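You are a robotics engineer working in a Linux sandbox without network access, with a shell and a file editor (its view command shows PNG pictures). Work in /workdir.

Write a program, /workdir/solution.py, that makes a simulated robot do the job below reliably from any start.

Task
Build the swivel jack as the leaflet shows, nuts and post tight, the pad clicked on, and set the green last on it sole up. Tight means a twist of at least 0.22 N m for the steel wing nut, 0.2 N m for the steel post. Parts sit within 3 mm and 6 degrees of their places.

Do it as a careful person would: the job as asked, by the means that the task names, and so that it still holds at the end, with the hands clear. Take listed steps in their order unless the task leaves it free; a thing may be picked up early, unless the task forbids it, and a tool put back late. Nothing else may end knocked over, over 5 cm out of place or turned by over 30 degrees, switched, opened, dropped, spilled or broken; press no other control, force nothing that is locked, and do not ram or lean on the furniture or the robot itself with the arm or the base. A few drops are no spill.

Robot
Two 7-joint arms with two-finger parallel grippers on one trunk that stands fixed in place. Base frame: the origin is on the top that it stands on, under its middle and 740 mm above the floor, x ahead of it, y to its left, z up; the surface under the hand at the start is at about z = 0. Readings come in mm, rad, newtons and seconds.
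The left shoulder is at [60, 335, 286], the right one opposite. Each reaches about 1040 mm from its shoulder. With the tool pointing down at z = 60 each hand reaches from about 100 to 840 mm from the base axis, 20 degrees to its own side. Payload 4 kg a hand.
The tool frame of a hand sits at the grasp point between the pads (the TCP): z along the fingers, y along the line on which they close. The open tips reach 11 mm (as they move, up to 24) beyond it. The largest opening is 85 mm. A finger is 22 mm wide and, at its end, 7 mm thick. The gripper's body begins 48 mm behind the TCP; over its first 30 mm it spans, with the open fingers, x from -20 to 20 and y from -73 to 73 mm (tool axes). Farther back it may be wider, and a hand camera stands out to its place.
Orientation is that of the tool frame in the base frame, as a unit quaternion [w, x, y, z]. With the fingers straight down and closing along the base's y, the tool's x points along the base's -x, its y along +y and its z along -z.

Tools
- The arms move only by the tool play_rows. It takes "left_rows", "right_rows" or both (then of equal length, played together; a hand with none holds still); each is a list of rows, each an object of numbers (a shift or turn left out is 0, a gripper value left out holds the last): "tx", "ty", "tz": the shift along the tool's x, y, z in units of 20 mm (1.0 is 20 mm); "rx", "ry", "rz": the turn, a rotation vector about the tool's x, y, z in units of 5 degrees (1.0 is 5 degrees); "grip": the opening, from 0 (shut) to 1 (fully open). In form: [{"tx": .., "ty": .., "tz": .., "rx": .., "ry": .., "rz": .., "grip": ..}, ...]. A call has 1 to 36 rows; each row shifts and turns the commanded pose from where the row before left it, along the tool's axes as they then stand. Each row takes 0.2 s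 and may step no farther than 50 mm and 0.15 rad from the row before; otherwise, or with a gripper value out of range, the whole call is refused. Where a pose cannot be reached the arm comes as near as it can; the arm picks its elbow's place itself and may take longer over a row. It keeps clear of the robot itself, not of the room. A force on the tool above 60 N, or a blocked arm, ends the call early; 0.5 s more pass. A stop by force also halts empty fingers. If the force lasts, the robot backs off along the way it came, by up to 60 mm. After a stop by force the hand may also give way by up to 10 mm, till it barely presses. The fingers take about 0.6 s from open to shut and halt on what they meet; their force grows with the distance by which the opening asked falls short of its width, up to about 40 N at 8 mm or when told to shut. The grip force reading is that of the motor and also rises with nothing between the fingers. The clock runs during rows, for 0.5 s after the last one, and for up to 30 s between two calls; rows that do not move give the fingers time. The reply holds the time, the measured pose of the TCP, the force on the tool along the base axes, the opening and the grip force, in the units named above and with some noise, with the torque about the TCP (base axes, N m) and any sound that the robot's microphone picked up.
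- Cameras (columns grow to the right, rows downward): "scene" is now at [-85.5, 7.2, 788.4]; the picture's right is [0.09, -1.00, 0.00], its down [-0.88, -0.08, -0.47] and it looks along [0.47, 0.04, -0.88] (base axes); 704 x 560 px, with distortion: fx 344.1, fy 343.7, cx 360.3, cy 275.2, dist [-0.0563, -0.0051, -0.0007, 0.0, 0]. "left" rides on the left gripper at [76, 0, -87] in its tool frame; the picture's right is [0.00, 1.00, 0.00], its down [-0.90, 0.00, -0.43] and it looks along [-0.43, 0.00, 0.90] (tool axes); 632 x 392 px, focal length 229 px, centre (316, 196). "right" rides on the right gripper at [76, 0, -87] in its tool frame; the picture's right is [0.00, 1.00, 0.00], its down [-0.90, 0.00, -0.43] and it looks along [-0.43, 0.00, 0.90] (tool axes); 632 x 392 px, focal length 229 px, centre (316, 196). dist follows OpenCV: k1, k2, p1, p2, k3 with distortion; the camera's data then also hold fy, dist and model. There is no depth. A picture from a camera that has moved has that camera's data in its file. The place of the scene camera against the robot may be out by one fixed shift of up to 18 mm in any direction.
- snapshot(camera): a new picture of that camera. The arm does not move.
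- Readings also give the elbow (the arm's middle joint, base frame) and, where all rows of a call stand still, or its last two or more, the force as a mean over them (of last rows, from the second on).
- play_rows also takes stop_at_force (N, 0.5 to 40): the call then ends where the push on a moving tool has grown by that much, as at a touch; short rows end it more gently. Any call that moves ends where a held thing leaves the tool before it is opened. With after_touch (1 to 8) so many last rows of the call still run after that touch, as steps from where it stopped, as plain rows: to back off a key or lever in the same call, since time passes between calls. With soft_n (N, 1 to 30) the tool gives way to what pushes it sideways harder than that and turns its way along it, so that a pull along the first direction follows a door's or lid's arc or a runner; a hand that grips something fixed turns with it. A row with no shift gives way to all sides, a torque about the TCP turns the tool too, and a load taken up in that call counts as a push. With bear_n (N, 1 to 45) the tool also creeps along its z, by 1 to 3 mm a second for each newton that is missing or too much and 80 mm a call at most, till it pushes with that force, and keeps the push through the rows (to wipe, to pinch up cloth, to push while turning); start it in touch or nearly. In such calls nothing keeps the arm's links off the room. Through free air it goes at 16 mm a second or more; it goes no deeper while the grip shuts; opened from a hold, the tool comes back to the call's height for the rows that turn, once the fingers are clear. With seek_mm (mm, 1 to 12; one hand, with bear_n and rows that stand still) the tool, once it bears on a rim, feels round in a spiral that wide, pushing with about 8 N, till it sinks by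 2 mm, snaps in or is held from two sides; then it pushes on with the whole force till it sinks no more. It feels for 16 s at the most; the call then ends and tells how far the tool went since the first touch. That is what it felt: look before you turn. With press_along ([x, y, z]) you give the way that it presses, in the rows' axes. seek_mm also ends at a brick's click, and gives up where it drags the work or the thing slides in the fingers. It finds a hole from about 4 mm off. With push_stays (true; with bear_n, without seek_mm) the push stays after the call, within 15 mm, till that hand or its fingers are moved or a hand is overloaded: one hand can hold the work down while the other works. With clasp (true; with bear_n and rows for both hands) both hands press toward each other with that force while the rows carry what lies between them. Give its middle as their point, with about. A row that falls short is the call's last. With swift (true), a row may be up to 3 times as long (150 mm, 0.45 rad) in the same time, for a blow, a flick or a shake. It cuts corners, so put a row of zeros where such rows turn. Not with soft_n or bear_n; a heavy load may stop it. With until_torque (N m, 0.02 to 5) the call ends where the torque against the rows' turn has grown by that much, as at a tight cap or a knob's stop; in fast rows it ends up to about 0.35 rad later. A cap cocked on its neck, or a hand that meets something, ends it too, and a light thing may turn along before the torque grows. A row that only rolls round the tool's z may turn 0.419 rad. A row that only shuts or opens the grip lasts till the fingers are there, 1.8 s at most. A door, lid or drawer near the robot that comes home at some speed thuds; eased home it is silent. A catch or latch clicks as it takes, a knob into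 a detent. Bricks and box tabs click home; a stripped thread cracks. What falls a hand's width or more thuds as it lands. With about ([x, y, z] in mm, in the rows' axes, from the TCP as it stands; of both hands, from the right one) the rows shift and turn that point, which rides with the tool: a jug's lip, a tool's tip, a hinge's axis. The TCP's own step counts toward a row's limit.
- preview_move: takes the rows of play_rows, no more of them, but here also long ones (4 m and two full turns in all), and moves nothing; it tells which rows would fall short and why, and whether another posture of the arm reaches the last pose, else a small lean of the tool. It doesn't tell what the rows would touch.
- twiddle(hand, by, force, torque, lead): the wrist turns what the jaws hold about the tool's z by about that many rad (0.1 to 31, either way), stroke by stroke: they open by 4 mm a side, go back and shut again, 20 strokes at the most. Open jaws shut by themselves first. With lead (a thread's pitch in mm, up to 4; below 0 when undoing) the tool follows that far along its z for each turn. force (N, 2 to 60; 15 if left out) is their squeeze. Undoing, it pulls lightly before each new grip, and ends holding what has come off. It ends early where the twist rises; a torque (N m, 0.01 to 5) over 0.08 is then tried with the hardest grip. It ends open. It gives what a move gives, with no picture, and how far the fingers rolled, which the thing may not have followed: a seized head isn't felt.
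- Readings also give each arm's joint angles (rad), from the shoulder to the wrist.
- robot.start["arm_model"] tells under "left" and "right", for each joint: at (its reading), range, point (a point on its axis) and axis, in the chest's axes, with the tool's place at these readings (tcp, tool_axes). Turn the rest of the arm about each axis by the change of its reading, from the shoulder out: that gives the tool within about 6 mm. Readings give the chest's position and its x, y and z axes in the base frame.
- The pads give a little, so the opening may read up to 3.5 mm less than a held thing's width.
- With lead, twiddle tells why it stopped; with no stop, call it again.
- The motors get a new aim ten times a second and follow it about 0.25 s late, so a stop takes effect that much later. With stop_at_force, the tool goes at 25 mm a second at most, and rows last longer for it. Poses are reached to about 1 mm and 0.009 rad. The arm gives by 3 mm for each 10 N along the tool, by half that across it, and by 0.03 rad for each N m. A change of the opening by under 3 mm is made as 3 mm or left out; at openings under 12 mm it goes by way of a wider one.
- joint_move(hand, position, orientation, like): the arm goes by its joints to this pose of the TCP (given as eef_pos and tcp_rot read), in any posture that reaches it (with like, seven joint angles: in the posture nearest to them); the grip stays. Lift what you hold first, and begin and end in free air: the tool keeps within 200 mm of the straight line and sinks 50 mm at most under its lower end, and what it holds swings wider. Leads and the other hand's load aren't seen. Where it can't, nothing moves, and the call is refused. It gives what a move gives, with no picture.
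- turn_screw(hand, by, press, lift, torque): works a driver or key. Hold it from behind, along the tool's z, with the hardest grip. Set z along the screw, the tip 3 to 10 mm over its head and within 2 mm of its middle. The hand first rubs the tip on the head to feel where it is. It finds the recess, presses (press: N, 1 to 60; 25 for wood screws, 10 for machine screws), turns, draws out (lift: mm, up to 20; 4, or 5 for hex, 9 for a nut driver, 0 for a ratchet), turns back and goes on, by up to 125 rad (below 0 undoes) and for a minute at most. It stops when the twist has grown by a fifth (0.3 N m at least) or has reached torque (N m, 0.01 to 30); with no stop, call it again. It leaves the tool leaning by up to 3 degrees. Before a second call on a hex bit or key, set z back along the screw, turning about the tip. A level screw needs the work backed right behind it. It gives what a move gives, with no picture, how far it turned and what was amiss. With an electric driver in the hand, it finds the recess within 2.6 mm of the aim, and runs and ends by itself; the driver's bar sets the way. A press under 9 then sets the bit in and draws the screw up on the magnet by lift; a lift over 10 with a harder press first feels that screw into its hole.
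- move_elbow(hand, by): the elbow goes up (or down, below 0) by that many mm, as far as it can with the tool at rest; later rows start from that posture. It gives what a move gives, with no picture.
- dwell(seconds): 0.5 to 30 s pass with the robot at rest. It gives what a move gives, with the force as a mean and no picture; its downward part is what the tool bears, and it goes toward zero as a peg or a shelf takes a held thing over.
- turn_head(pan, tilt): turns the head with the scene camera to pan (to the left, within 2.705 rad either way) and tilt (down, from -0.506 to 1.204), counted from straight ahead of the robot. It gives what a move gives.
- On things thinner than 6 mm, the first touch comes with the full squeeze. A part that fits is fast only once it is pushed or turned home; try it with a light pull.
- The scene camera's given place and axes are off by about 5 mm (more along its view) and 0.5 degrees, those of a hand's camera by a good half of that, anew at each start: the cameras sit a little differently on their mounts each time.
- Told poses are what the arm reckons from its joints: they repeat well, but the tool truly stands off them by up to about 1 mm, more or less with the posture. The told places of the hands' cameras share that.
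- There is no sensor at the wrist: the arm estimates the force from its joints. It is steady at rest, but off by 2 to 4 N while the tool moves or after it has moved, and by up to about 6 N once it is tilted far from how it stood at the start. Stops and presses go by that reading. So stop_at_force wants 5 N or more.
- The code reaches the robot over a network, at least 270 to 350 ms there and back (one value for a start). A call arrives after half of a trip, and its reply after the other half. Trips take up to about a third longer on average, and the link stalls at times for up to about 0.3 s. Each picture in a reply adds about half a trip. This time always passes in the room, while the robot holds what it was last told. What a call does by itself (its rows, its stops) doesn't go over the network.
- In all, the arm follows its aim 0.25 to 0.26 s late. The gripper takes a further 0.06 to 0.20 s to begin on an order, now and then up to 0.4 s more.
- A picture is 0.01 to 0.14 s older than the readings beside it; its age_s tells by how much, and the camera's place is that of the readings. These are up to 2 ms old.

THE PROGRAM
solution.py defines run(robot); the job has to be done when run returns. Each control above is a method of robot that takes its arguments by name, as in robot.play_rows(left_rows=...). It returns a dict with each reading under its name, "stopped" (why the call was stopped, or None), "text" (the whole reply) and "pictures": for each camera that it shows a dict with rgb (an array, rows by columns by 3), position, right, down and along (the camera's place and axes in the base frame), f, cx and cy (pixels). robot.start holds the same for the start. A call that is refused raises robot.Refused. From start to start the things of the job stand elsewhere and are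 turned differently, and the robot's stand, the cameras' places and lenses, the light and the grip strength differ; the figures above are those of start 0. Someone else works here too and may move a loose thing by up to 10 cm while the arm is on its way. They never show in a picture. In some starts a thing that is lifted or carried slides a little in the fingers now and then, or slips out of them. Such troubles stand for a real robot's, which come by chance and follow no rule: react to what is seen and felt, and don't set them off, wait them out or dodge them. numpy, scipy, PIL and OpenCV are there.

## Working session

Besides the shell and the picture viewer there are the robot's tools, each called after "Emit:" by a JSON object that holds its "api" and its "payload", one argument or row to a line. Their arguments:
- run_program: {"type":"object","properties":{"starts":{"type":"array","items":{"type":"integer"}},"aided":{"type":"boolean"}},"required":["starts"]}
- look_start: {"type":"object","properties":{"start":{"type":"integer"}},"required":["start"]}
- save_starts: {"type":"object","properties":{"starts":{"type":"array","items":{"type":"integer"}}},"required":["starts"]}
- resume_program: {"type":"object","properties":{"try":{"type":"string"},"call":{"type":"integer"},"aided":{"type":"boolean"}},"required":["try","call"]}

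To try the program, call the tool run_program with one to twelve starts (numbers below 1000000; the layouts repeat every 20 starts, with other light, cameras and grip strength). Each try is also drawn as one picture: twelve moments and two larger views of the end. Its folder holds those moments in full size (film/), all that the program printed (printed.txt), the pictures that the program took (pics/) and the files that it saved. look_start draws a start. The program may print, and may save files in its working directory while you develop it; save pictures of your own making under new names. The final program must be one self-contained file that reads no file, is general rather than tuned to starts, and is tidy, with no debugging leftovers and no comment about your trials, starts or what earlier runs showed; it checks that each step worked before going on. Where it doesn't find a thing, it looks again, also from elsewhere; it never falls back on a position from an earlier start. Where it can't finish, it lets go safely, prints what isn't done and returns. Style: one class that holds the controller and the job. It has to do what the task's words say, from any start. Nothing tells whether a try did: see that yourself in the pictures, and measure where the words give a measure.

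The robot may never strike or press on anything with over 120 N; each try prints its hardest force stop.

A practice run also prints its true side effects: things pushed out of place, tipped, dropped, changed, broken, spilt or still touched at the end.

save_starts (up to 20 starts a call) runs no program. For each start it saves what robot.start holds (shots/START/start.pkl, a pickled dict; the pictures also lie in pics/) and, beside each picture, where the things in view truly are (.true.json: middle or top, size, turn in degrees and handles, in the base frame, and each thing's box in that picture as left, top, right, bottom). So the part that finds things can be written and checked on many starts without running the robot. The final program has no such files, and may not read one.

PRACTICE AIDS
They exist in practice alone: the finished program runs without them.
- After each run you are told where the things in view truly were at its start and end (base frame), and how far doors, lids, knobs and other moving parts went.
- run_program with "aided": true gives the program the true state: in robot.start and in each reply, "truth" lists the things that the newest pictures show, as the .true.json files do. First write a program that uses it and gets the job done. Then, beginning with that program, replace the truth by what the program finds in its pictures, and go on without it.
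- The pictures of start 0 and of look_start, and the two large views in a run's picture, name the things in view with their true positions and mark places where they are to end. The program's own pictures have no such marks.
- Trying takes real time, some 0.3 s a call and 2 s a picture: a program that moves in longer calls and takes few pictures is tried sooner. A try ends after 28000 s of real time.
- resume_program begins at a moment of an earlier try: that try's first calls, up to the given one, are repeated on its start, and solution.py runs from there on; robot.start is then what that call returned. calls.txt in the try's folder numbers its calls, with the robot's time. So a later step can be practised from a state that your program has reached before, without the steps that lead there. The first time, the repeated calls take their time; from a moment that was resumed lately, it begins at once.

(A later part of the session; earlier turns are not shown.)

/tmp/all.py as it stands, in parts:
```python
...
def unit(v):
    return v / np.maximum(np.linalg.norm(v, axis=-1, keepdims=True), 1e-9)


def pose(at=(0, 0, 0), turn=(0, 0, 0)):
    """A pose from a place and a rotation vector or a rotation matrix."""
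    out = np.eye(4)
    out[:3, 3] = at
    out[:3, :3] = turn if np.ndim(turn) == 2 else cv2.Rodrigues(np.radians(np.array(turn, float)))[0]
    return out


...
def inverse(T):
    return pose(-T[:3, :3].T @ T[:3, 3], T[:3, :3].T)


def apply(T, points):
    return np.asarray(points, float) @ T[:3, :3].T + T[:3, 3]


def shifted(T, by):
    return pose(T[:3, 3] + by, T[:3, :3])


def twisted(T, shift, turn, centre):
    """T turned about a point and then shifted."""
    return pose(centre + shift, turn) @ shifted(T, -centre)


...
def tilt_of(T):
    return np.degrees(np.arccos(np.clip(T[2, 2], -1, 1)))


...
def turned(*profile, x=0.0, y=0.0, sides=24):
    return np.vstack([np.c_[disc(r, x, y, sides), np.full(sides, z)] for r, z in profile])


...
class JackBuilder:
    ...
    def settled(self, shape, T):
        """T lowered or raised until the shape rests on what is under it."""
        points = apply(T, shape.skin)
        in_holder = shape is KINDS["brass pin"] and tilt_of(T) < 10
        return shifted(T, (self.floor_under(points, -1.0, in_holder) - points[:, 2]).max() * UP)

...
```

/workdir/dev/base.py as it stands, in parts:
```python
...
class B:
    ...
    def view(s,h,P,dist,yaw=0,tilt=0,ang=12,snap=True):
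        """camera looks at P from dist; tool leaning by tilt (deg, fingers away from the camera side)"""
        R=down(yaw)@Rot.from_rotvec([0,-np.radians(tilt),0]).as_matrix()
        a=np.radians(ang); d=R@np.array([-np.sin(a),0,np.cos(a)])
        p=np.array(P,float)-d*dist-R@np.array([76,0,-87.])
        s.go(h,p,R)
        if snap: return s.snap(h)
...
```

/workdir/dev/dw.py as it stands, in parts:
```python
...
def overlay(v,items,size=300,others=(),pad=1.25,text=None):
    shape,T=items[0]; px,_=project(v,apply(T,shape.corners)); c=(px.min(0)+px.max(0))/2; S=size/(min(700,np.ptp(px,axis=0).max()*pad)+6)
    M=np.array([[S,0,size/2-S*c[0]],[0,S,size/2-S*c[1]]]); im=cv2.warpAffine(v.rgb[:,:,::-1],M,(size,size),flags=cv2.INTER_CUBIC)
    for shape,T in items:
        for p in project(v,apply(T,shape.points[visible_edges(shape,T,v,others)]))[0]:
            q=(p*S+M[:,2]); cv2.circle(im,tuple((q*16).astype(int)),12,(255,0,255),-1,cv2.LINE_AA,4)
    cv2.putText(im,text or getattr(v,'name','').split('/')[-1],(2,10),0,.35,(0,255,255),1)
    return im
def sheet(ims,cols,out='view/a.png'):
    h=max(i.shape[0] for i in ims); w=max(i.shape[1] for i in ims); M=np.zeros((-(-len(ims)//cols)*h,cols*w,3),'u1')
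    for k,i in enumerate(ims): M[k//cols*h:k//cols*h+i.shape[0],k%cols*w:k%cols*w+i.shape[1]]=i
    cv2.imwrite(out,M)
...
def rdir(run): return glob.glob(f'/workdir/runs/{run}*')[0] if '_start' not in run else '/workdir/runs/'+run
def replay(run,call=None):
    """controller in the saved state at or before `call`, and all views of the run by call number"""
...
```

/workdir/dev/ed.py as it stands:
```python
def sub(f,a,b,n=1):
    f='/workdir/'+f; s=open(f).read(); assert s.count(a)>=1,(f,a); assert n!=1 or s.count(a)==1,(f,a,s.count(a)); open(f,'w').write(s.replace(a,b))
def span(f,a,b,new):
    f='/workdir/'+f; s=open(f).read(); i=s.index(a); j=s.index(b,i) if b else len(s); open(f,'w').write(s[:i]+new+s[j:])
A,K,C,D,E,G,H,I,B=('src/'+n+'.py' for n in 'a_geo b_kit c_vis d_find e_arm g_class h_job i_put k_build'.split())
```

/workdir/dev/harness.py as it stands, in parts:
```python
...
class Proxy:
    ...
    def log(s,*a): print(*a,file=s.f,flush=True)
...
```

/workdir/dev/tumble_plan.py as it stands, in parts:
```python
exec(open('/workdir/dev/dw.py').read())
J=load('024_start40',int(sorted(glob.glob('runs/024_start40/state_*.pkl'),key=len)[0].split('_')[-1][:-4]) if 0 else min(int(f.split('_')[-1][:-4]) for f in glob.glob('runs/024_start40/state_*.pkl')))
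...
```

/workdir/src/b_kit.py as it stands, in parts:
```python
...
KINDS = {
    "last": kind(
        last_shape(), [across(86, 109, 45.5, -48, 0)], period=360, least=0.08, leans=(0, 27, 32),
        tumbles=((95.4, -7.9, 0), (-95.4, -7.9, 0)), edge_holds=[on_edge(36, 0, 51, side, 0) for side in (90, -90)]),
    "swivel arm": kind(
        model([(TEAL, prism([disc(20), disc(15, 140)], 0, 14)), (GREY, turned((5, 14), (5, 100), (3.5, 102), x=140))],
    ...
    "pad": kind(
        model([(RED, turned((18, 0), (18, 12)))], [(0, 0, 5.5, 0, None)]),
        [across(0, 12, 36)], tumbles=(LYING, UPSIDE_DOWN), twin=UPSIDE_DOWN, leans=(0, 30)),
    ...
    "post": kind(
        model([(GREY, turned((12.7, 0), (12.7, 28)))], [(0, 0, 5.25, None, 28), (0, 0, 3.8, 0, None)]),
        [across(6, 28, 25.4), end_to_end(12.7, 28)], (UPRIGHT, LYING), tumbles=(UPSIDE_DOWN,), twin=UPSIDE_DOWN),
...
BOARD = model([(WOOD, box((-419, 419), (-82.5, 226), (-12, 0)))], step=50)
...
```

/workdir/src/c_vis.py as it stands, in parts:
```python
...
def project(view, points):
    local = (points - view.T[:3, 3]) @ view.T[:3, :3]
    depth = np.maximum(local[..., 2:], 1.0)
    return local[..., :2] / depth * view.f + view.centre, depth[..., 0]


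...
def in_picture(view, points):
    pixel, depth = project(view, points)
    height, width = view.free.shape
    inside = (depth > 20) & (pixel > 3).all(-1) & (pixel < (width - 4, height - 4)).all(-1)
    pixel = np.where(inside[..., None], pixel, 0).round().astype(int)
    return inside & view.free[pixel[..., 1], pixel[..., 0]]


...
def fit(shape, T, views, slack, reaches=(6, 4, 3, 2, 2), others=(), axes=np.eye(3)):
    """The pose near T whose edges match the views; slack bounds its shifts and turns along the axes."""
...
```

```bash
cd /workdir; cat dev/mk.py dev/harness.py dev/s_full.py dev/dw.py dev/lq.sh dev/s_tumble.py; ls runs | tail -30; df -h /workdir | tail -1
```

```text
"""mk.py [script.py [run call]] : builds solution.py; 'final' builds it without the harness"""
import sys,glob
src=''.join(open(f).read() for f in sorted(glob.glob('/workdir/src/[a-k]_*.py')))
if sys.argv[1:]==['final']: out=src+open('/workdir/src/z_run.py').read()
else:
    out=src+open('/workdir/dev/harness.py').read()
    out+=open(sys.argv[1]).read() if len(sys.argv)>1 else 'def script(J,P): J.build()\n'
    out+='RESUME=%r\n'%(None if len(sys.argv)<3 else (int(sys.argv[3]),open(f'/workdir/runs/{sys.argv[2]}/state_{sys.argv[3]}.pkl','rb').read()),)
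open('/workdir/solution.py','w').write(out); compile(out,'s','exec')

# ---- dev harness
import pickle, time, traceback, sys
np.set_printoptions(suppress=True, precision=1, linewidth=220)
def rv(T): return np.r_[T[:3,3],np.degrees(Rotation.from_matrix(T[:3,:3]).as_rotvec())]
class Proxy:
    def __init__(s, robot, base=0):
        s.r=robot; s.pics=0; s.h='left'; s.start=robot.start; s.Refused=robot.Refused; s.n=base; s.rec=[s.strip(robot.start)]; s.f=open('log.txt','w'); s.t=robot.start.get('time_s',0); s.cpu=time.process_time()
    def strip(s,o): return {k:({c:{a:b for a,b in p.items() if a!='rgb'} for c,p in v.items()} if k=='pictures' else v) for k,v in o.items()}
    def log(s,*a): print(*a,file=s.f,flush=True)
    def __getattr__(s,name):
        def f(**kw):
            cpu=time.process_time()-s.cpu
            try: o=getattr(s.r,name)(**kw)
            except s.Refused as e: s.n+=1; s.log('REFUSED',name,e); s.rec.append(str(e)); raise
            s.rec.append(s.strip(o)); s.cpu=time.process_time()
            s.n+=1; s.rec[-1]['kw']=kw; s.rec[-1]['name']=name
            h=s.h=kw.get('hand') or ('left' if 'left_rows' in kw else 'right' if 'right_rows' in kw else s.h); opt={k:(len(v) if k.endswith('rows') else v) for k,v in kw.items() if k not in('position','orientation','like','press_along')}
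            if h+'_eef_pos' in o:
                s.t=o['time_s']; extra=[l for l in o['text'].split('\n') if not l.startswith(('left_','right_','left joints','right joints','time_s','chest','head','truth'))]
                s.log(f"#{s.n} t{s.t:.0f} c{cpu:.0f} {name if name!='play_rows' else ''} {' '.join(f'{k}={v}' for k,v in opt.items())} p{o[h+'_eef_pos']} F{o[h+'_wrist_force']} M{o[h+'_moment']} w{o[h+'_gripper_width']} g{o[h+'_grasp_force']} q{np.round(o[h+'_joint angles'],1).tolist()}",' '.join(extra).replace("the force on the tool changed by as much as was asked; the commanded pose now lies on the row's line, as far along as the tool got","FORCE")[:330])
            elif name=='snapshot': s.pics+=1; s.log(f'#{s.n} c{cpu:.0f} pic{s.pics}')
            elif 'every row is in' not in o['text']: s.log(f"#{s.n} c{cpu:.1f} {name} {opt}", o['text'][:200].replace('\n',' ') if name!='snapshot' and 'every row is in' not in o['text'] else '')
            return o
        return f
def state_of(J):
    def th(t): return {k:v for k,v in vars(t).items() if k not in('shape','views')}
    return dict(mount=J.mount,wood=J.wood,home=J.fixtures[-1][1],things=[th(t) for t in J.things])
def restore(J,st):
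    J.mount,J.wood=st['mount'],st['wood']; J.set_out(shifted(st['home'],2*UP)); J.things=[Record(**t,shape=KINDS.get(t['name'],BED),views=[]) for t in st['things']]; J.bed=J.things[0]
    if J.bed.T[2,3]<13:
        J.move_bed(shifted(J.bed.T,2*UP)); J.mount={k:m@pose((0,0,-2*(k in HANDS))) for k,m in J.mount.items()}
    for t in J.things:
        t.score=getattr(t,'score',1.0)
        if t.hand: J.held[t.hand]=t
def brief(x):
    if isinstance(x,np.ndarray) and x.shape==(4,4): return str(rv(x))
    if isinstance(x,Record):
        if hasattr(x,'name') and hasattr(x,'T'): return f"<{x.name} {rv(x.T)} s{getattr(x,'score',0):.2f}>"
        if hasattr(x,'grip'): return f"<plan {x.hand} c{x.cost:.1f} at{rv(x.at)[:3]} lean{tilt_of(x.grip@pose(turn=(0,180,0))):.0f} slant{tilt_of(x.at@pose(turn=(0,180,0))):.0f} open{x.opening}>"
        return '.'
    if isinstance(x,(float,np.floating)): return f'{x:.2f}'
    if isinstance(x,(list,tuple)): return '['+' '.join(map(brief,x[:4]))+']'
    return str(x)[:40]
def instrument(J,P):
    def wrap(name):
        g=getattr(J,name)
        def f(*a,**k):
            before={id(t):(t.T,getattr(t,'in_hand',None)) for t in J.things}; bed=J.bed.T if J.bed else None
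            ob=getattr(a[1],'on_bed',None) if name=='refit' else None
            if name=='regard': t=J.held[a[0]]; o,os_=t.in_hand,t.seems
            washeld=name=='put_down' and J.held[a[0]]
            r=g(*a,**k); extra=''
            if name=='regard':
                sup,S=J.seeming(a[0],t.seems,a[1],(3,2,2)); mid=t.shape.middle
                P.log(f"    regard {t.name} {'SLID' if t.in_hand is not o else 'still'} {apply(S,mid)-apply(os_,mid)} turn {(os_[:3,:3]@turn_between(os_,S))[1]:.1f} sup {sup:.2f}"); return r
            if name=='note_held':
                t=a[1]; P.log(f"    held {t.name} w{t.width} in_hand {apply(t.in_hand,t.shape.middle)} seems {apply(t.seems,t.shape.middle)-apply(t.in_hand,t.shape.middle)} turn {(t.in_hand[:3,:3]@turn_between(t.in_hand,t.seems))[1]:.1f}"); return r
            if name in('untwist','unroll','mistaken') and not r: return r
            if name=='put_down' and not washeld: return r
            if name=='refit_bed': P.log(f"    refit_bed {(J.bed.T-bed)[:3,3]} yaw{yaw_between(bed,J.bed.T):.2f} sup{edge_support(BED,J.bed.T,[a[0]],J.obstacles(J.bed)+J.carried()):.2f} {r}"); return r
            if name=='pinpoint': P.log(f"    pinpoint moved {(r[0]-a[2])[:3,3]} share(tool) {J.tool(a[0])[:3,:3].T@r[1]} sup{edge_support(a[1],r[0],[a[3]],a[4]()):.2f}"); return r
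            if name=='lower': P.log(f"    lower h={J.height_over(a[0],a[1]):.1f} of {a[2]} off(tool) {(J.tool(a[0])[:3,:3].T@(J.tool(a[0])-a[1])[:3,3])[:2]}"); return r
            if name=='refit':
                if a[1] is not J.bed: P.log(f"    refit {a[1].name} {(a[1].T-J.bed.T@ob)[:3,3]} sup{edge_support(a[1].shape,a[1].T,[a[0]],J.in_front_of(a[1])):.2f}")
                return r
            if name=='sight_last':
                t=J.held[a[0]]; T=J.tool(a[0])@t.in_hand; tr=[x for x in J.reading.get('truth',[]) if x['name']=='green last']
                P.log(f"    sight_last {r} moved hole {apply(t.in_hand,(LAST_HOLE,0,109))-apply(before[id(t)][1],(LAST_HOLE,0,109))} turn {turn_between(before[id(t)][1],t.in_hand)} centre {apply(T,t.shape.middle)} yaw {heading(T[:3,0]):.1f} tilt {tilt_of(T):.1f} pin {a[1].on.T[:3,3]}",[(x['centre'],x['yaw'],x['tilt']) for x in tr]); return r
            if name=='confirm': extra=f"by {a[0].T[:3,3]-before[id(a[0])][0][:3,3]}"
            if name=='spot': extra=' '.join(brief(t) for t in J.things if id(t) not in before)
            if name!='spot' or extra: P.log('   ',name,' '.join(map(brief,a)) if name not in('refit','spot') else '','->',brief(r),extra)
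            if name in STEPS: pickle.dump(state_of(J),open(f'state_{P.n}.pkl','wb')); P.log('=====',name,brief(a[0]) if a else '',f'done at call {P.n} t {P.t}')
            return r
        setattr(J,name,f)
    for name in TRACED+STEPS:
        if hasattr(J,name): wrap(name)
LAYOUTS={0: [441, 410], 1: [469, 516], 2: [459, 377], 3: [502, 475], 4: [409, 427], 5: [406, 499], 6: [518, 468], 7: [424, 480], 8: [453, 507], 9: [456, 440], 10: [441, 604], 11: [475, 531], 12: [459, 377], 13: [478, 417], 14: [417, 403], 15: [460, 497], 16: [478, 383], 17: [559, 498], 18: [459, 377], 19: [377, 428]}
def layout(P): return min(LAYOUTS,key=lambda n:sum(np.abs(np.array(LAYOUTS[n])-x['centre'][:2]).sum() for x in P.start.get('truth',[]) if x['name']=='green last'))
STEPS=['survey','fit_part','set_last']
TRACED=['spot','confirm','approach','take','regard','refit','lower','slide_in','seated','untwist','hand_over','screw_on','click_on','start_in','lock_arm','shift','press_wings','unroll','note_held','put_down','set_down','holds_fast','tighten','shun','refit_bed','pinpoint','twist','find_bed_again','perch','rescue','sight_last','ease_on','mistaken']
def run(robot):
    P=Proxy(robot,RESUME[0] if RESUME else 0); J=JackBuilder(P); instrument(J,P)
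    try:
        if RESUME: restore(J,pickle.loads(RESUME[1]))
        script(J,P)
    except Exception:
        P.log(traceback.format_exc()); print(traceback.format_exc()[-300:])
    finally:
        pickle.dump(state_of(J),open(f'state_{P.n}.pkl','wb')); pickle.dump(P.rec,open('replies.pkl','wb')); P.log('end',P.n,'cpu',time.process_time())
def script(J,P):
    P.log("layout",layout(P)); build=J.build
    def traced():
        try: build()
        except Exception: P.log(traceback.format_exc()); raise
    J.build=traced; J.work()
import sys,glob,json,pickle,time;sys.path.append('/workdir/dev')
import os; os.chdir('/workdir')
_s=''.join(open(_f).read() for _f in sorted(glob.glob('/workdir/src/[a-k]_*.py'))); open('/tmp/all.py','w').write(_s); exec(compile(_s,'/tmp/all.py','exec'))
import cam
np.set_printoptions(suppress=True,precision=2,linewidth=200)
def mkview(p):
    c=cam.load(p); R=np.column_stack([c['right'],c['down'],c['along']]); R=Rotation.from_matrix(R).as_matrix()
    v=Record(name=p,rgb=c['rgb'],T=pose(c['position'],R),f=c['f'],centre=np.array([c['cx']-.5,c['cy']-.5])); v.told=v.T.copy()
    v.tones=cv2.GaussianBlur(np.sqrt(c['rgb'].astype('f4')/255),(0,0),.6)
    free=np.ones(c['rgb'].shape[:2],np.uint8)
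    cv2.fillPoly(free,[np.array([[0,392],[0,380],[85,302],[150,285],[212,225],[250,225],[250,270],[228,310],[228,345],[405,345],[405,310],[385,270],[385,225],[430,225],[490,285],[550,300],[632,370],[632,392]])],0)
    v.free=free>0
    return v
def views(run,cam_): return [mkview(f[:-4]) for f in sorted(glob.glob(f'runs/{run}/pics/*_{cam_}.png'))]
def asc(v): return dict(position=v.T[:3,3],right=v.T[:3,0],down=v.T[:3,1],along=v.T[:3,2],f=v.f,cx=v.centre[0]+.5,cy=v.centre[1]+.5,rgb=v.rgb)
def overlay(v,items,size=300,others=(),pad=1.25,text=None):
    shape,T=items[0]; px,_=project(v,apply(T,shape.corners)); c=(px.min(0)+px.max(0))/2; S=size/(min(700,np.ptp(px,axis=0).max()*pad)+6)
    M=np.array([[S,0,size/2-S*c[0]],[0,S,size/2-S*c[1]]]); im=cv2.warpAffine(v.rgb[:,:,::-1],M,(size,size),flags=cv2.INTER_CUBIC)
    for shape,T in items:
        for p in project(v,apply(T,shape.points[visible_edges(shape,T,v,others)]))[0]:
            q=(p*S+M[:,2]); cv2.circle(im,tuple((q*16).astype(int)),12,(255,0,255),-1,cv2.LINE_AA,4)
    cv2.putText(im,text or getattr(v,'name','').split('/')[-1],(2,10),0,.35,(0,255,255),1)
    return im
def sheet(ims,cols,out='view/a.png'):
    h=max(i.shape[0] for i in ims); w=max(i.shape[1] for i in ims); M=np.zeros((-(-len(ims)//cols)*h,cols*w,3),'u1')
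    for k,i in enumerate(ims): M[k//cols*h:k//cols*h+i.shape[0],k%cols*w:k%cols*w+i.shape[1]]=i
    cv2.imwrite(out,M)
def rv(T): return np.r_[T[:3,3],np.degrees(Rotation.from_matrix(T[:3,:3]).as_rotvec())]
def truth(n):
    T={}
    for f in glob.glob(f'shots/{n%20}/pics/*.true.json'):
        for x in json.load(open(f))['things']: T[(x['name'],tuple(x['centre']))]=x
    return list(T.values())
def truebed(n):
    p=[t for t in truth(n) if t['name']=='brass last pin'][0]['centre']; return pose((p[0]-186.9,p[1]+189.9,14),(0,0,-90))
def near(V,P,n,dmax=300):
    out=[(np.linalg.norm(v.T[:3,3]-P),i) for i,v in enumerate(V) if unhidden(v,P+box((-12,12),(-12,12),(0,)),()).all()]
    return [V[i] for d,i in sorted(out)[:n] if d<dmax]
exec(open('/workdir/dev/harness.py').read())
NAMES={'spindle foot':'spindle foot','steel washer':'washer','index block':'index block','brass bearing ring':'bearing ring','swivel arm':'swivel arm','black collar':'collar','brass last pin':'brass pin','red index pin':'index pin','long toe sleeve':'sleeve','yellow spacer':'spacer','toe saddle':'saddle','green last':'last','steel wing nut':'wing nut','steel post':'post','rubber toe pad':'pad'}
def rdir(run): return glob.glob(f'/workdir/runs/{run}*')[0] if '_start' not in run else '/workdir/runs/'+run
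def replay(run,call=None):
    """controller in the saved state at or before `call`, and all views of the run by call number"""
    d=rdir(run); R=pickle.load(open(d+'/replies.pkl','rb')); J=JackBuilder(Record(start=R[0]))
    ns=sorted(int(f.split('_')[-1][:-4]) for f in glob.glob(d+'/state_*.pkl')); base=ns[-1]-len(R)+1
    n=ns[0] if call is None else max([k for k in ns if k<=call] or ns[:1]); restore(J,pickle.load(open(f'{d}/state_{n}.pkl','rb')))
    snaps=[i for i,r in enumerate(R) if isinstance(r,dict) and i and r.get('name','snapshot' if r.get('pictures') else '')=='snapshot']
    files=sorted(glob.glob(d+'/pics/*.png'))[-len(snaps):] if snaps else []; V={}
    for i,r in enumerate(R):
        if isinstance(r,dict) and 'left_eef_pos' in r: J.reading=r
        if i in snaps:
            f=files[snaps.index(i)]; h=f.split('_')[-1][:-4]; c=dict(r['pictures'][h]); c['rgb']=cam.load(f[:-4])['rgb']; v=J.view_of(h,c); v.rgb=c['rgb']; v.name=f'#{i+base} {h}'; v.hand=h; v.tool=J.tool(h) if h in HANDS else None; v.reading=J.reading; V[i+base]=v
    return J,V
def compare(J,n):
    out=[]
    for t in truth(n):
        if t['name'] not in NAMES: continue
        c=[(np.linalg.norm(apply(x.T,x.shape.middle)-t['centre']),x) for x in J.things if x.name==NAMES[t['name']]]
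        if not c: out.append(f"{t['name']} MISSING {t['centre']}"); continue
        d,x=min(c,key=lambda a:a[0]); tl=tilt_of(x.T)
        if d>2.5 or abs(tl-t['tilt'])>5 or x.score<.25: out.append(f"{x.name} d{d:.1f} tilt {tl:.0f}/{t['tilt']} s{x.score:.2f}")
    return out
def load(run,n):
    R=pickle.load(open(rdir(run)+'/replies.pkl','rb')); J=JackBuilder(Record(start=R[0])); restore(J,pickle.load(open(rdir(run)+f'/state_{n}.pkl','rb')))
    J.reading=[r for r in R[:n+1] if isinstance(r,dict) and 'left_eef_pos' in r][-1]; J.aimed={h:J.tool(h) for h in HANDS}; return J
#!/bin/bash
# lq.sh run from to [width] : compact log
awk -v a=$2 -v b=$3 '/^#[0-9]+ /{n=substr($1,2)+0} n>=a && n<=b' /workdir/runs/$1/log.txt | grep -vE "^    confirm.*True|pic[0-9]+$|approach.*None|^    fit_part" | sed -E 's/ (l|r)(eft|ight)_rows=/ \1/; s/ q\[[^]]*\]//; s/, /,/g; s/  +/ /g; s/ g[0-9.]+//; s/ c0//; s/ M\[[^,]*,[^,]*,([^]]*)\]/ Mz\1/; s/stopped in row ([0-9]+) \([a-z]* hand\):/r\1/; s/; the commanded pose.*//; s/stop_at_force/sf/; s/until_torque/ut/; s/the torque grew by the amount asked/TORQUE/; s/\[ /[/g; s/take <.*> ->/take ->/; s/ -?0\. -?0\. / /g' | cut -c1-${4:-170}
def script(J,P):
    n=layout(P); P.log("layout",n); J.survey()
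    def true(name):
        J.look('scene'); r=P.rec[-1].get('truth',[]); P.log('TRUE',[(x['name'],x['centre'],x['yaw'],x['tilt']) for x in r if x['name'].endswith(name)])
    def target(name):
        if name=='last': return J.meeting_place()
        return J.place_on(J.bed,20,0,30,12,keyed=KINDS[name].period,**(dict(slant=1,sweep=180,drop=7.5) if name=='post' else {}))
    todo=[[('last',(55,0,0),10),('pad',(0,90,0),3),('pad',(0,170,0),10),('index block',(0,58,0),12)],
          [('swivel arm',(80,0,0),40),('post',(0,180,0),2),('saddle',(0,70,0),3)],
          [('spindle foot',(0,85,0),45),('last',(-55,0,0),10),('spacer',(0,90,0),2),('index block',(0,-58,0),12)]][n%3]
    if n==7:
        t=J.loose('post'); yaw=heading(t.T[:3,2]); J.make_way('left')
        for y,lean in ((0,25),(180,25),(0,-55),(180,-55)):
            v=J.look_at('left',apply(t.T,t.shape.middle),[yaw+y],170,(lean,)); P.log('POSTVIEW',y,lean,v is not None,rv(t.T))
    for k,(name,turn,drop) in enumerate(todo):
        try:
            t=J.loose(name); S=t.shape
            seats=[J.settled(S,pose(s,(0,0,yaw))@pose(turn=turn)@pose(-S.middle)) for s in J.free_spots(t) for yaw in range(0,360,30)]
            place=J.place(seats.copy,keyed=360,drop=drop,slant=90,fix=J.set_down)
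            plan=J.approach(t,place)
            if not plan or not J.take(t,plan): P.log('===== MESS FAILED',name); continue
            J.deliver(plan.hand,plan.seat,place); J.park(plan.hand); true(name); P.log('===== messed',name,P.n)
            near=apply(t.T,S.middle)
            if k+1<len(todo) and todo[k+1][0]==name: continue
            J.forget(t)
            t,plan=J.fetch(name,target(name),near); J.glide(plan.hand,plan.at,8); J.let_go(plan.hand,60); J.park(plan.hand); true(name); P.log('===== fetched',name,P.n)
        except Exception: P.log(traceback.format_exc())
        for h in HANDS: J.put_down(h)
021_start38
021_start39
022_start50
022_start51
022_start52
022_start53
022_start54
022_start55
022_start56
022_start57
022_start58
022_start59
023_start57
023_start77
024_start40
024_start41
024_start42
024_start43
024_start44
024_start45
024_start46
024_start47
024_start48
024_start49
025_start60
025_start62
025_start67
026_start60
026_start62
026_start67
/dev/vda        252G  2.4G   79G   3% /
```

```bash
cd /workdir; grep -nE "POSTVIEW|mistaken|=====" runs/026_start67/log.txt | cut -c1-200; cat > /tmp/t1.py <<'E'
exec(open('/workdir/dev/dw.py').read())
import re
ims=[]
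for run in ['024_start4%d'%i for i in range(10)]:
    L=open(rdir(run)+'/log.txt').read().split('\n'); n=0; c=[]
    for l in L:
        m=re.match(r'#(\d+) ',l)
        if m: n=int(m.group(1))
        m=re.match(r'\s+confirm <post \[([^\]]*)\]',l)
        if m: c.append((n,np.array(m.group(1).split(),float)))
        if re.match(r'\s+take <post',l): break
    if not c: continue
    J,V=replay(run,c[-1][0]); n,p=c[-1]; T=pose(p[:3],p[3:]); S=KINDS['post']; v=V[n]
    ims.append(overlay(v,[(S,T)],240,text=run[-2:]+f' {n}')); ims.append(overlay(v,[(Record(**{**vars(S),'sharp':S.sharp&False,'second':S.first}),T)],240,text='raw') if False else overlay(v,[(S,T)],240,others=[(BOARD,shifted(np.eye(4),T[:3,3]+(0,0,60)))],text='raw'))
sheet(ims,6)
E
python3 /tmp/t1.py
```

```text
27:===== survey  done at call 35 t 59.8
31:POSTVIEW 0 25 True [ 167.6 -140.1   14.8    2.9   94.2   -4. ]
34:POSTVIEW 180 25 True [ 167.6 -140.1   14.8    2.9   94.2   -4. ]
35:POSTVIEW 0 -55 False [ 167.6 -140.1   14.8    2.9   94.2   -4. ]
36:POSTVIEW 180 -55 False [ 167.6 -140.1   14.8    2.9   94.2   -4. ]
53:===== messed swivel arm 53
78:===== fetched swivel arm 75
120:===== messed post 113
223:===== fetched post 185
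247:===== messed saddle 205
280:===== fetched saddle 225
```

View /workdir/view/a.png

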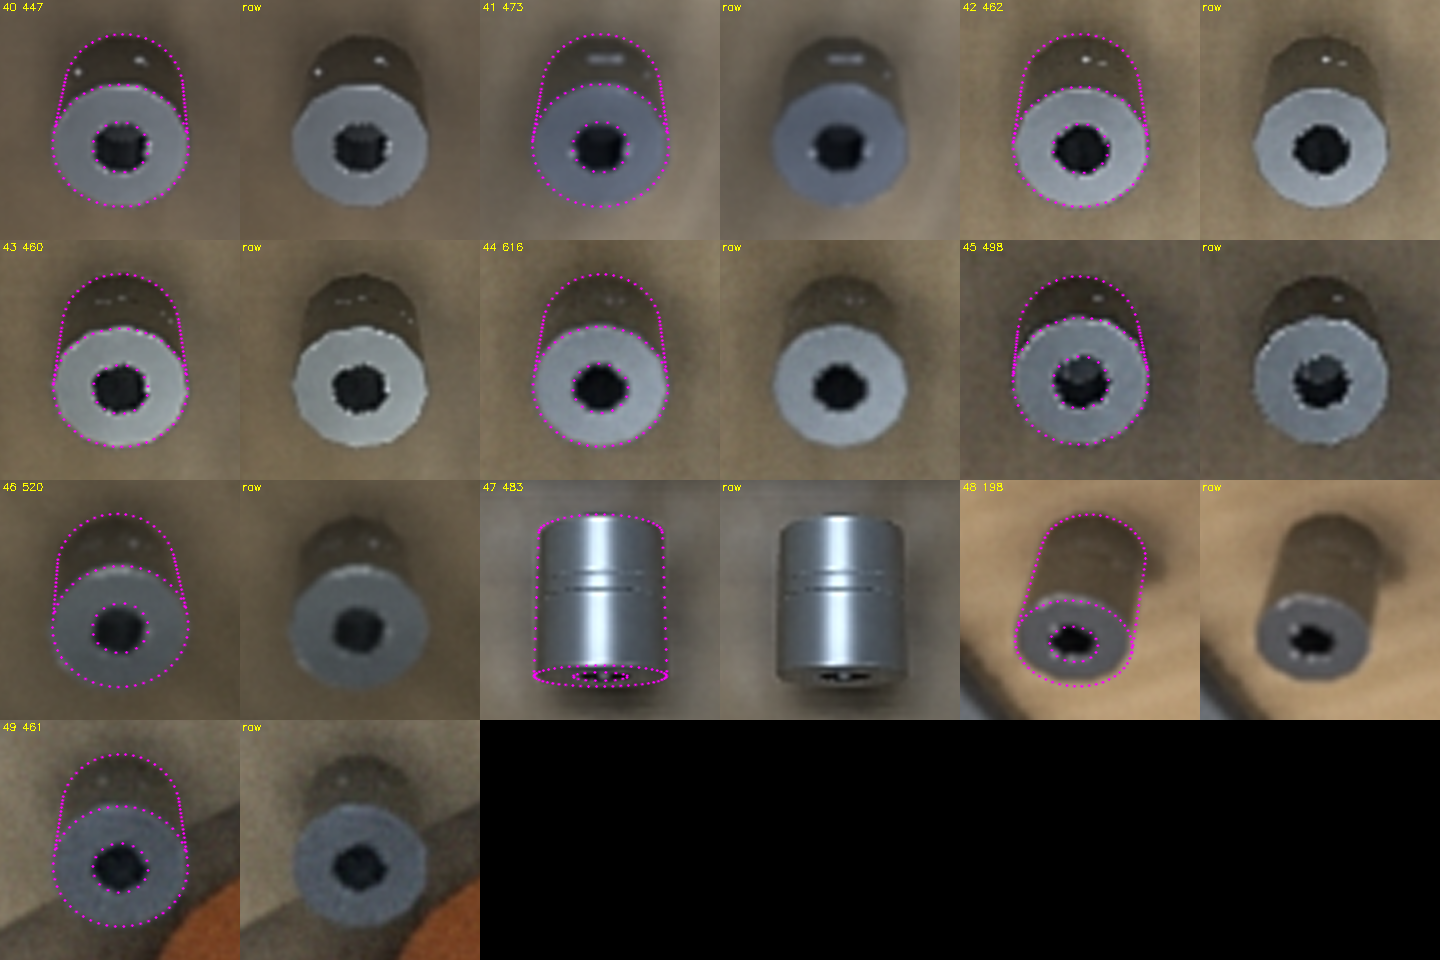

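```bash
cd /workdir; cat > /tmp/t2.py <<'E'
exec(open('/workdir/dev/dw.py').read())
import re
def hole_contrast(shape, T, view):
    found = []
    for x, y, radius, *ends in shape.holes:
        for z, side in zip(ends, (-1, 1)):
            if z is not None and side * unit(apply(inverse(T), view.T[:3, 3]) - (x, y, z))[2] > 0.4:
                rings = [apply(T, turned((radius + out, z), x=x, y=y)) for out in (-0.8, 0.8)]
                if in_picture(view, rings[1]).all():
                    inner, outer = (cv2.remap(view.tones, *project(view, ring)[0].T[:, None].astype(np.float32), cv2.INTER_LINEAR).mean() for ring in rings)
                    found.append(1 - inner / outer)
    return np.mean(found or [0.05])
ims=[]
for run in ['024_start4%d'%i for i in range(10)]+['026_start60','026_start67','025_start67']:
    L=open(rdir(run)+'/log.txt').read().split('\n'); n=0; c=[]
    for l in L:
        m=re.match(r'#(\d+) ',l)
        if m: n=int(m.group(1))
        m=re.match(r'\s+confirm <(post|pad|index block) \[([^\]]*)\].*True',l)
        if m: c.append((n,m.group(1),np.array(m.group(2).split(),float)))
        m=re.match(r'POSTVIEW.*True \[([^\]]*)\]',l)
        if m: c.append((n,'post',np.array(m.group(1).split(),float)))
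    J,V=replay(run,40); out=[]
    for n,name,p in c:
        T=pose(p[:3],p[3:]); S=KINDS[name]; v=V[n]; mid=apply(T,S.middle)
        if np.linalg.norm(project(v,mid)[0]-(316,200))>75 or np.linalg.norm(v.T[:3,3]-mid)>230: continue
        tw=J.settled(S,twisted(T,0,T[:3,:3]@S.twin,mid))
        sc=[hole_contrast(S,fit(S,X,[v],(2,2,.5,1,1,3),(4,3,2)),v) for X in (T,tw)]
        out.append(f"{name[:5]}#{n} t{tilt_of(T):.0f} {sc[0]:.2f}/{sc[1]:.2f}")
        if run>'025' or run[-1]=='7' and name=='post': ims.append(overlay(v,[(S,T)],160,text=out[-1][:30]))
    print(run,' | '.join(out))
sheet(ims[:45],9)
E
python3 /tmp/t2.py
```

```text
024_start40 index#40 t9 0.38/0.05 | post#152 t0 0.37/0.41 | post#162 t0 0.37/0.40 | post#251 t0 0.37/0.31 | post#447 t0 0.35/0.22 | post#464 t0 0.26/0.22 | pad#622 t0 0.05/0.00
024_start41 index#38 t0 0.45/0.05 | post#112 t0 0.37/0.28 | post#120 t0 0.25/0.41 | post#473 t0 0.29/0.39 | pad#613 t0 0.05/0.00 | pad#629 t0 0.05/-0.00
024_start42 index#39 t6 0.41/0.05 | pad#437 t0 0.05/0.00 | post#462 t0 0.47/0.30 | pad#612 t0 0.05/0.00 | pad#628 t0 0.05/-0.00
024_start43 index#37 t12 0.58/0.05 | post#169 t0 0.58/0.28 | post#176 t0 0.41/0.38 | post#179 t0 0.58/0.21 | post#182 t0 0.42/0.36 | post#460 t0 0.43/0.27 | pad#521 t0 0.05/-0.00 | pad#615 t0 0.05/0.00
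024_start44 index#38 t0 0.44/0.05 | index#42 t0 0.44/0.05 | index#46 t0 0.44/0.05 | index#50 t0 0.46/0.05 | index#54 t0 0.44/0.05 | index#58 t0 0.47/0.05 | index#62 t0 0.45/0.05 | index#66 t0 0.47/0.05 | index#70 t0 0.45/0.05 | index#84 t0 0.47/0.05 | post#616 t0 0.38/0.50 | pad#792 t0 0.05/0.00
024_start45 index#39 t0 0.66/0.05 | pad#180 t0 0.05/0.01 | post#498 t0 0.37/0.25 | pad#655 t0 0.05/0.00
024_start46 index#37 t4 0.33/0.05 | pad#170 t0 0.05/0.01 | pad#173 t0 0.05/0.00 | pad#208 t9 0.05/-0.00 | pad#211 t0 0.05/0.00 | post#520 t0 0.25/0.30 | pad#681 t0 0.05/-0.00
024_start47 index#41 t17 0.47/0.05 | index#64 t0 0.58/0.05 | post#274 t90 0.05/0.05 | post#281 t90 0.05/0.05 | post#480 t90 0.05/0.05 | post#483 t90 0.05/0.05 | post#498 t0 0.54/0.34 | pad#662 t0 0.05/0.00
024_start48 index#39 t0 0.49/0.05
024_start49 index#38 t0 0.34/0.05 | post#461 t0 0.29/0.30 | post#482 t0 0.39/0.19 | pad#655 t0 0.05/0.00
026_start60 pad#213 t0 0.05/0.00 | pad#216 t0 0.05/0.00 | pad#234 t90 0.15/0.05 | pad#259 t0 0.05/0.33 | pad#262 t0 0.05/0.13 | pad#267 t0 0.05/0.02 | pad#275 t0 0.05/0.32 | pad#278 t180 0.12/0.05 | pad#308 t0 0.05/0.26 | pad#311 t180 0.22/0.05 | pad#314 t180 0.08/0.05 | pad#332 t90 0.05/0.05 | pad#340 t90 0.05/0.05 | pad#348 t90 0.05/0.05 | pad#356 t90 0.05/0.05 | pad#364 t97 0.05/0.05 | pad#375 t99 0.05/0.05 | pad#383 t81 0.05/0.05 | pad#391 t82 0.05/0.05 | pad#411 t0 0.05/-0.00
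026_start67 post#39 t94 0.16/0.27 | post#42 t94 0.26/0.61 | post#78 t90 0.05/0.05 | post#86 t90 0.73/0.22 | post#94 t90 0.75/0.25 | post#119 t180 0.20/0.09 | post#128 t180 0.30/0.12 | post#131 t180 0.15/0.12 | post#147 t90 0.05/0.05 | post#155 t90 0.05/0.05 | post#174 t0 0.44/0.34
025_start67 post#38 t90 0.05/0.05 | post#60 t90 0.05/0.05 | post#63 t90 0.24/0.43 | post#89 t0 0.28/0.21
```

View /workdir/view/a.png

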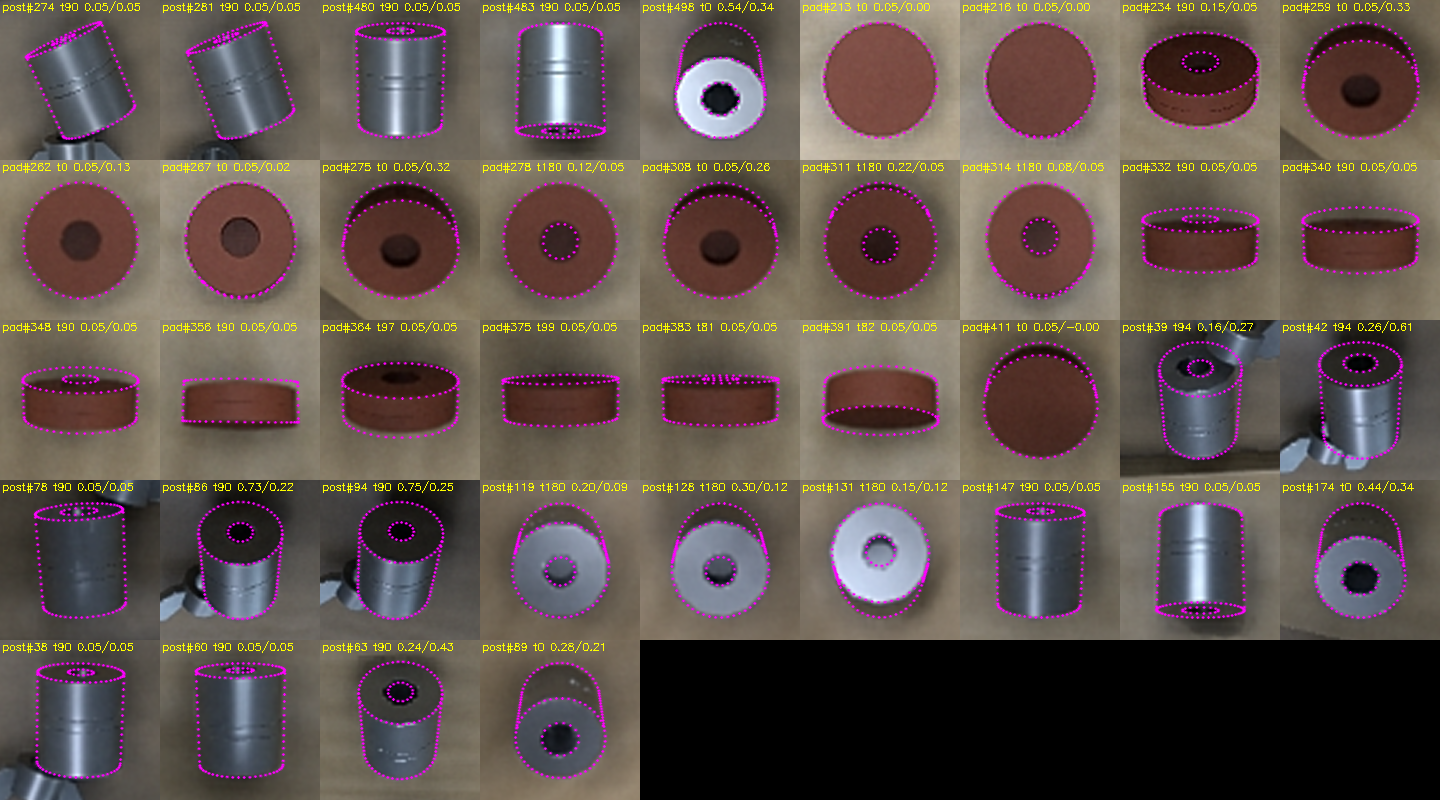

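```bash
cd /workdir; python3 - <<'E'
exec(open('/workdir/dev/ed.py').read())
sub(K,"[(0, 0, 5.25, None, 28), (0, 0, 3.8, 0, None)]","[(0, 0, 4.8, None, 28), (0, 0, 3.5, 0, None)]")
E
sed -i 's/sc=\[hole_contrast(S,fit(S,X,\[v\],(2,2,.5,1,1,3),(4,3,2)),v) for X in (T,tw)\]/sc=[edge_support(S,fit(S,X,[v],(2,2,.5,1,1,3),(4,3,2)),[v],(),True) for X in (T,tw)]/' /tmp/t2.py; python3 /tmp/t2.py | sed -E 's/index#[0-9]+ t[0-9]+ 0.[3-9][0-9]\/0.20 \| //g'
```

```text
024_start40 post#152 t0 0.73/0.17 | post#162 t0 0.67/0.19 | post#251 t0 0.71/0.19 | post#447 t0 0.66/0.11 | post#464 t0 0.65/0.14 | pad#622 t0 0.20/0.03
024_start41 post#112 t0 0.63/0.18 | post#120 t0 0.54/0.43 | post#473 t0 0.60/0.17 | pad#613 t0 0.20/0.03 | pad#629 t0 0.20/0.03
024_start42 pad#437 t0 0.20/0.05 | post#462 t0 0.69/0.13 | pad#612 t0 0.20/0.03 | pad#628 t0 0.20/0.03
024_start43 post#169 t0 0.71/0.32 | post#176 t0 0.75/0.37 | post#179 t0 0.71/0.31 | post#182 t0 0.73/0.30 | post#460 t0 0.66/0.11 | pad#521 t0 0.20/0.04 | pad#615 t0 0.20/0.04
024_start44 post#616 t0 0.68/0.15 | pad#792 t0 0.20/0.06
024_start45 pad#180 t0 0.20/0.06 | post#498 t0 0.64/0.13 | pad#655 t0 0.20/0.05
024_start46 pad#170 t0 0.20/0.04 | pad#173 t0 0.20/0.03 | pad#208 t9 0.20/0.04 | pad#211 t0 0.20/0.04 | post#520 t0 0.58/0.12 | pad#681 t0 0.20/0.04
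024_start47 index#41 t17 0.73/0.43 | post#274 t90 0.27/0.29 | post#281 t90 0.23/0.27 | post#480 t90 0.34/0.39 | post#483 t90 0.47/0.41 | post#498 t0 0.69/0.18 | pad#662 t0 0.20/0.04
024_start48 index#39 t0 0.74/0.20
024_start49 post#461 t0 0.63/0.13 | post#482 t0 0.67/0.14 | pad#655 t0 0.20/0.03
026_start60 pad#213 t0 0.20/0.04 | pad#216 t0 0.20/0.04 | pad#234 t90 0.28/0.20 | pad#259 t0 0.20/0.41 | pad#262 t0 0.20/0.17 | pad#267 t0 0.20/0.29 | pad#275 t0 0.20/0.39 | pad#278 t180 0.13/0.20 | pad#308 t0 0.20/0.32 | pad#311 t180 0.24/0.20 | pad#314 t180 0.19/0.20 | pad#332 t90 0.24/0.20 | pad#340 t90 0.20/0.20 | pad#348 t90 0.19/0.20 | pad#356 t90 0.20/0.20 | pad#364 t97 0.20/0.49 | pad#375 t99 0.20/0.11 | pad#383 t81 0.15/0.20 | pad#391 t82 0.20/0.06 | pad#411 t0 0.20/0.03
026_start67 post#39 t94 0.28/0.56 | post#42 t94 0.50/0.44 | post#78 t90 0.32/0.31 | post#86 t90 0.37/0.40 | post#94 t90 0.33/0.43 | post#119 t180 0.29/0.38 | post#128 t180 0.31/0.41 | post#131 t180 0.17/0.52 | post#147 t90 0.35/0.38 | post#155 t90 0.45/0.32 | post#174 t0 0.71/0.09
025_start67 post#38 t90 0.37/0.44 | post#60 t90 0.32/0.40 | post#63 t90 0.12/0.57 | post#89 t0 0.61/0.10
```

```bash
cd /workdir; python3 - <<'E'
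exec(open('/workdir/dev/ed.py').read())
sub(K,"[(0, 0, 4.8, None, 28), (0, 0, 3.5, 0, None)]","[(0, 0, 4.9, None, 28), (0, 0, 3.8, 0, None)]")
sub(K,"turned((18, 0), (18, 12)))], [(0, 0, 5.5, 0, None)])","turned((18, 0), (18, 12)))], [(0, 0, 6.2, 0, None)])")
E
sed -i "s/for i in range(10)\]+/for i in (1,4,6,7)]+/" /tmp/t2.py;  python3 /tmp/t2.py | sed -E 's/index#[0-9]+ t[0-9]+ 0.[3-9][0-9]\/0.20 \| //g'
```

```text
024_start41 post#112 t0 0.62/0.20 | post#120 t0 0.51/0.56 | post#473 t0 0.58/0.28 | pad#613 t0 0.20/0.03 | pad#629 t0 0.20/0.03
024_start44 post#616 t0 0.64/0.31 | pad#792 t0 0.20/0.04
024_start46 pad#170 t0 0.20/0.04 | pad#173 t0 0.20/0.03 | pad#208 t9 0.20/0.04 | pad#211 t0 0.20/0.03 | post#520 t0 0.54/0.26 | pad#681 t0 0.20/0.03
024_start47 index#41 t17 0.73/0.43 | post#274 t90 0.28/0.28 | post#281 t90 0.23/0.27 | post#480 t90 0.35/0.40 | post#483 t90 0.46/0.45 | post#498 t0 0.72/0.19 | pad#662 t0 0.20/0.03
026_start60 pad#213 t0 0.20/0.03 | pad#216 t0 0.20/0.04 | pad#234 t90 0.51/0.20 | pad#259 t0 0.20/0.59 | pad#262 t0 0.20/0.52 | pad#267 t0 0.20/0.50 | pad#275 t0 0.20/0.60 | pad#278 t180 0.49/0.20 | pad#308 t0 0.20/0.58 | pad#311 t180 0.59/0.20 | pad#314 t180 0.47/0.20 | pad#332 t90 0.19/0.20 | pad#340 t90 0.20/0.15 | pad#348 t90 0.15/0.20 | pad#356 t90 0.20/0.20 | pad#364 t97 0.20/0.54 | pad#375 t99 0.20/0.13 | pad#383 t81 0.16/0.20 | pad#391 t82 0.20/0.06 | pad#411 t0 0.20/0.04
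026_start67 post#39 t94 0.31/0.57 | post#42 t94 0.46/0.58 | post#78 t90 0.32/0.31 | post#86 t90 0.56/0.33 | post#94 t90 0.54/0.36 | post#119 t180 0.41/0.33 | post#128 t180 0.46/0.36 | post#131 t180 0.32/0.45 | post#147 t90 0.39/0.38 | post#155 t90 0.45/0.38 | post#174 t0 0.73/0.14
025_start67 post#38 t90 0.41/0.44 | post#60 t90 0.33/0.40 | post#63 t90 0.19/0.60 | post#89 t0 0.62/0.17
```

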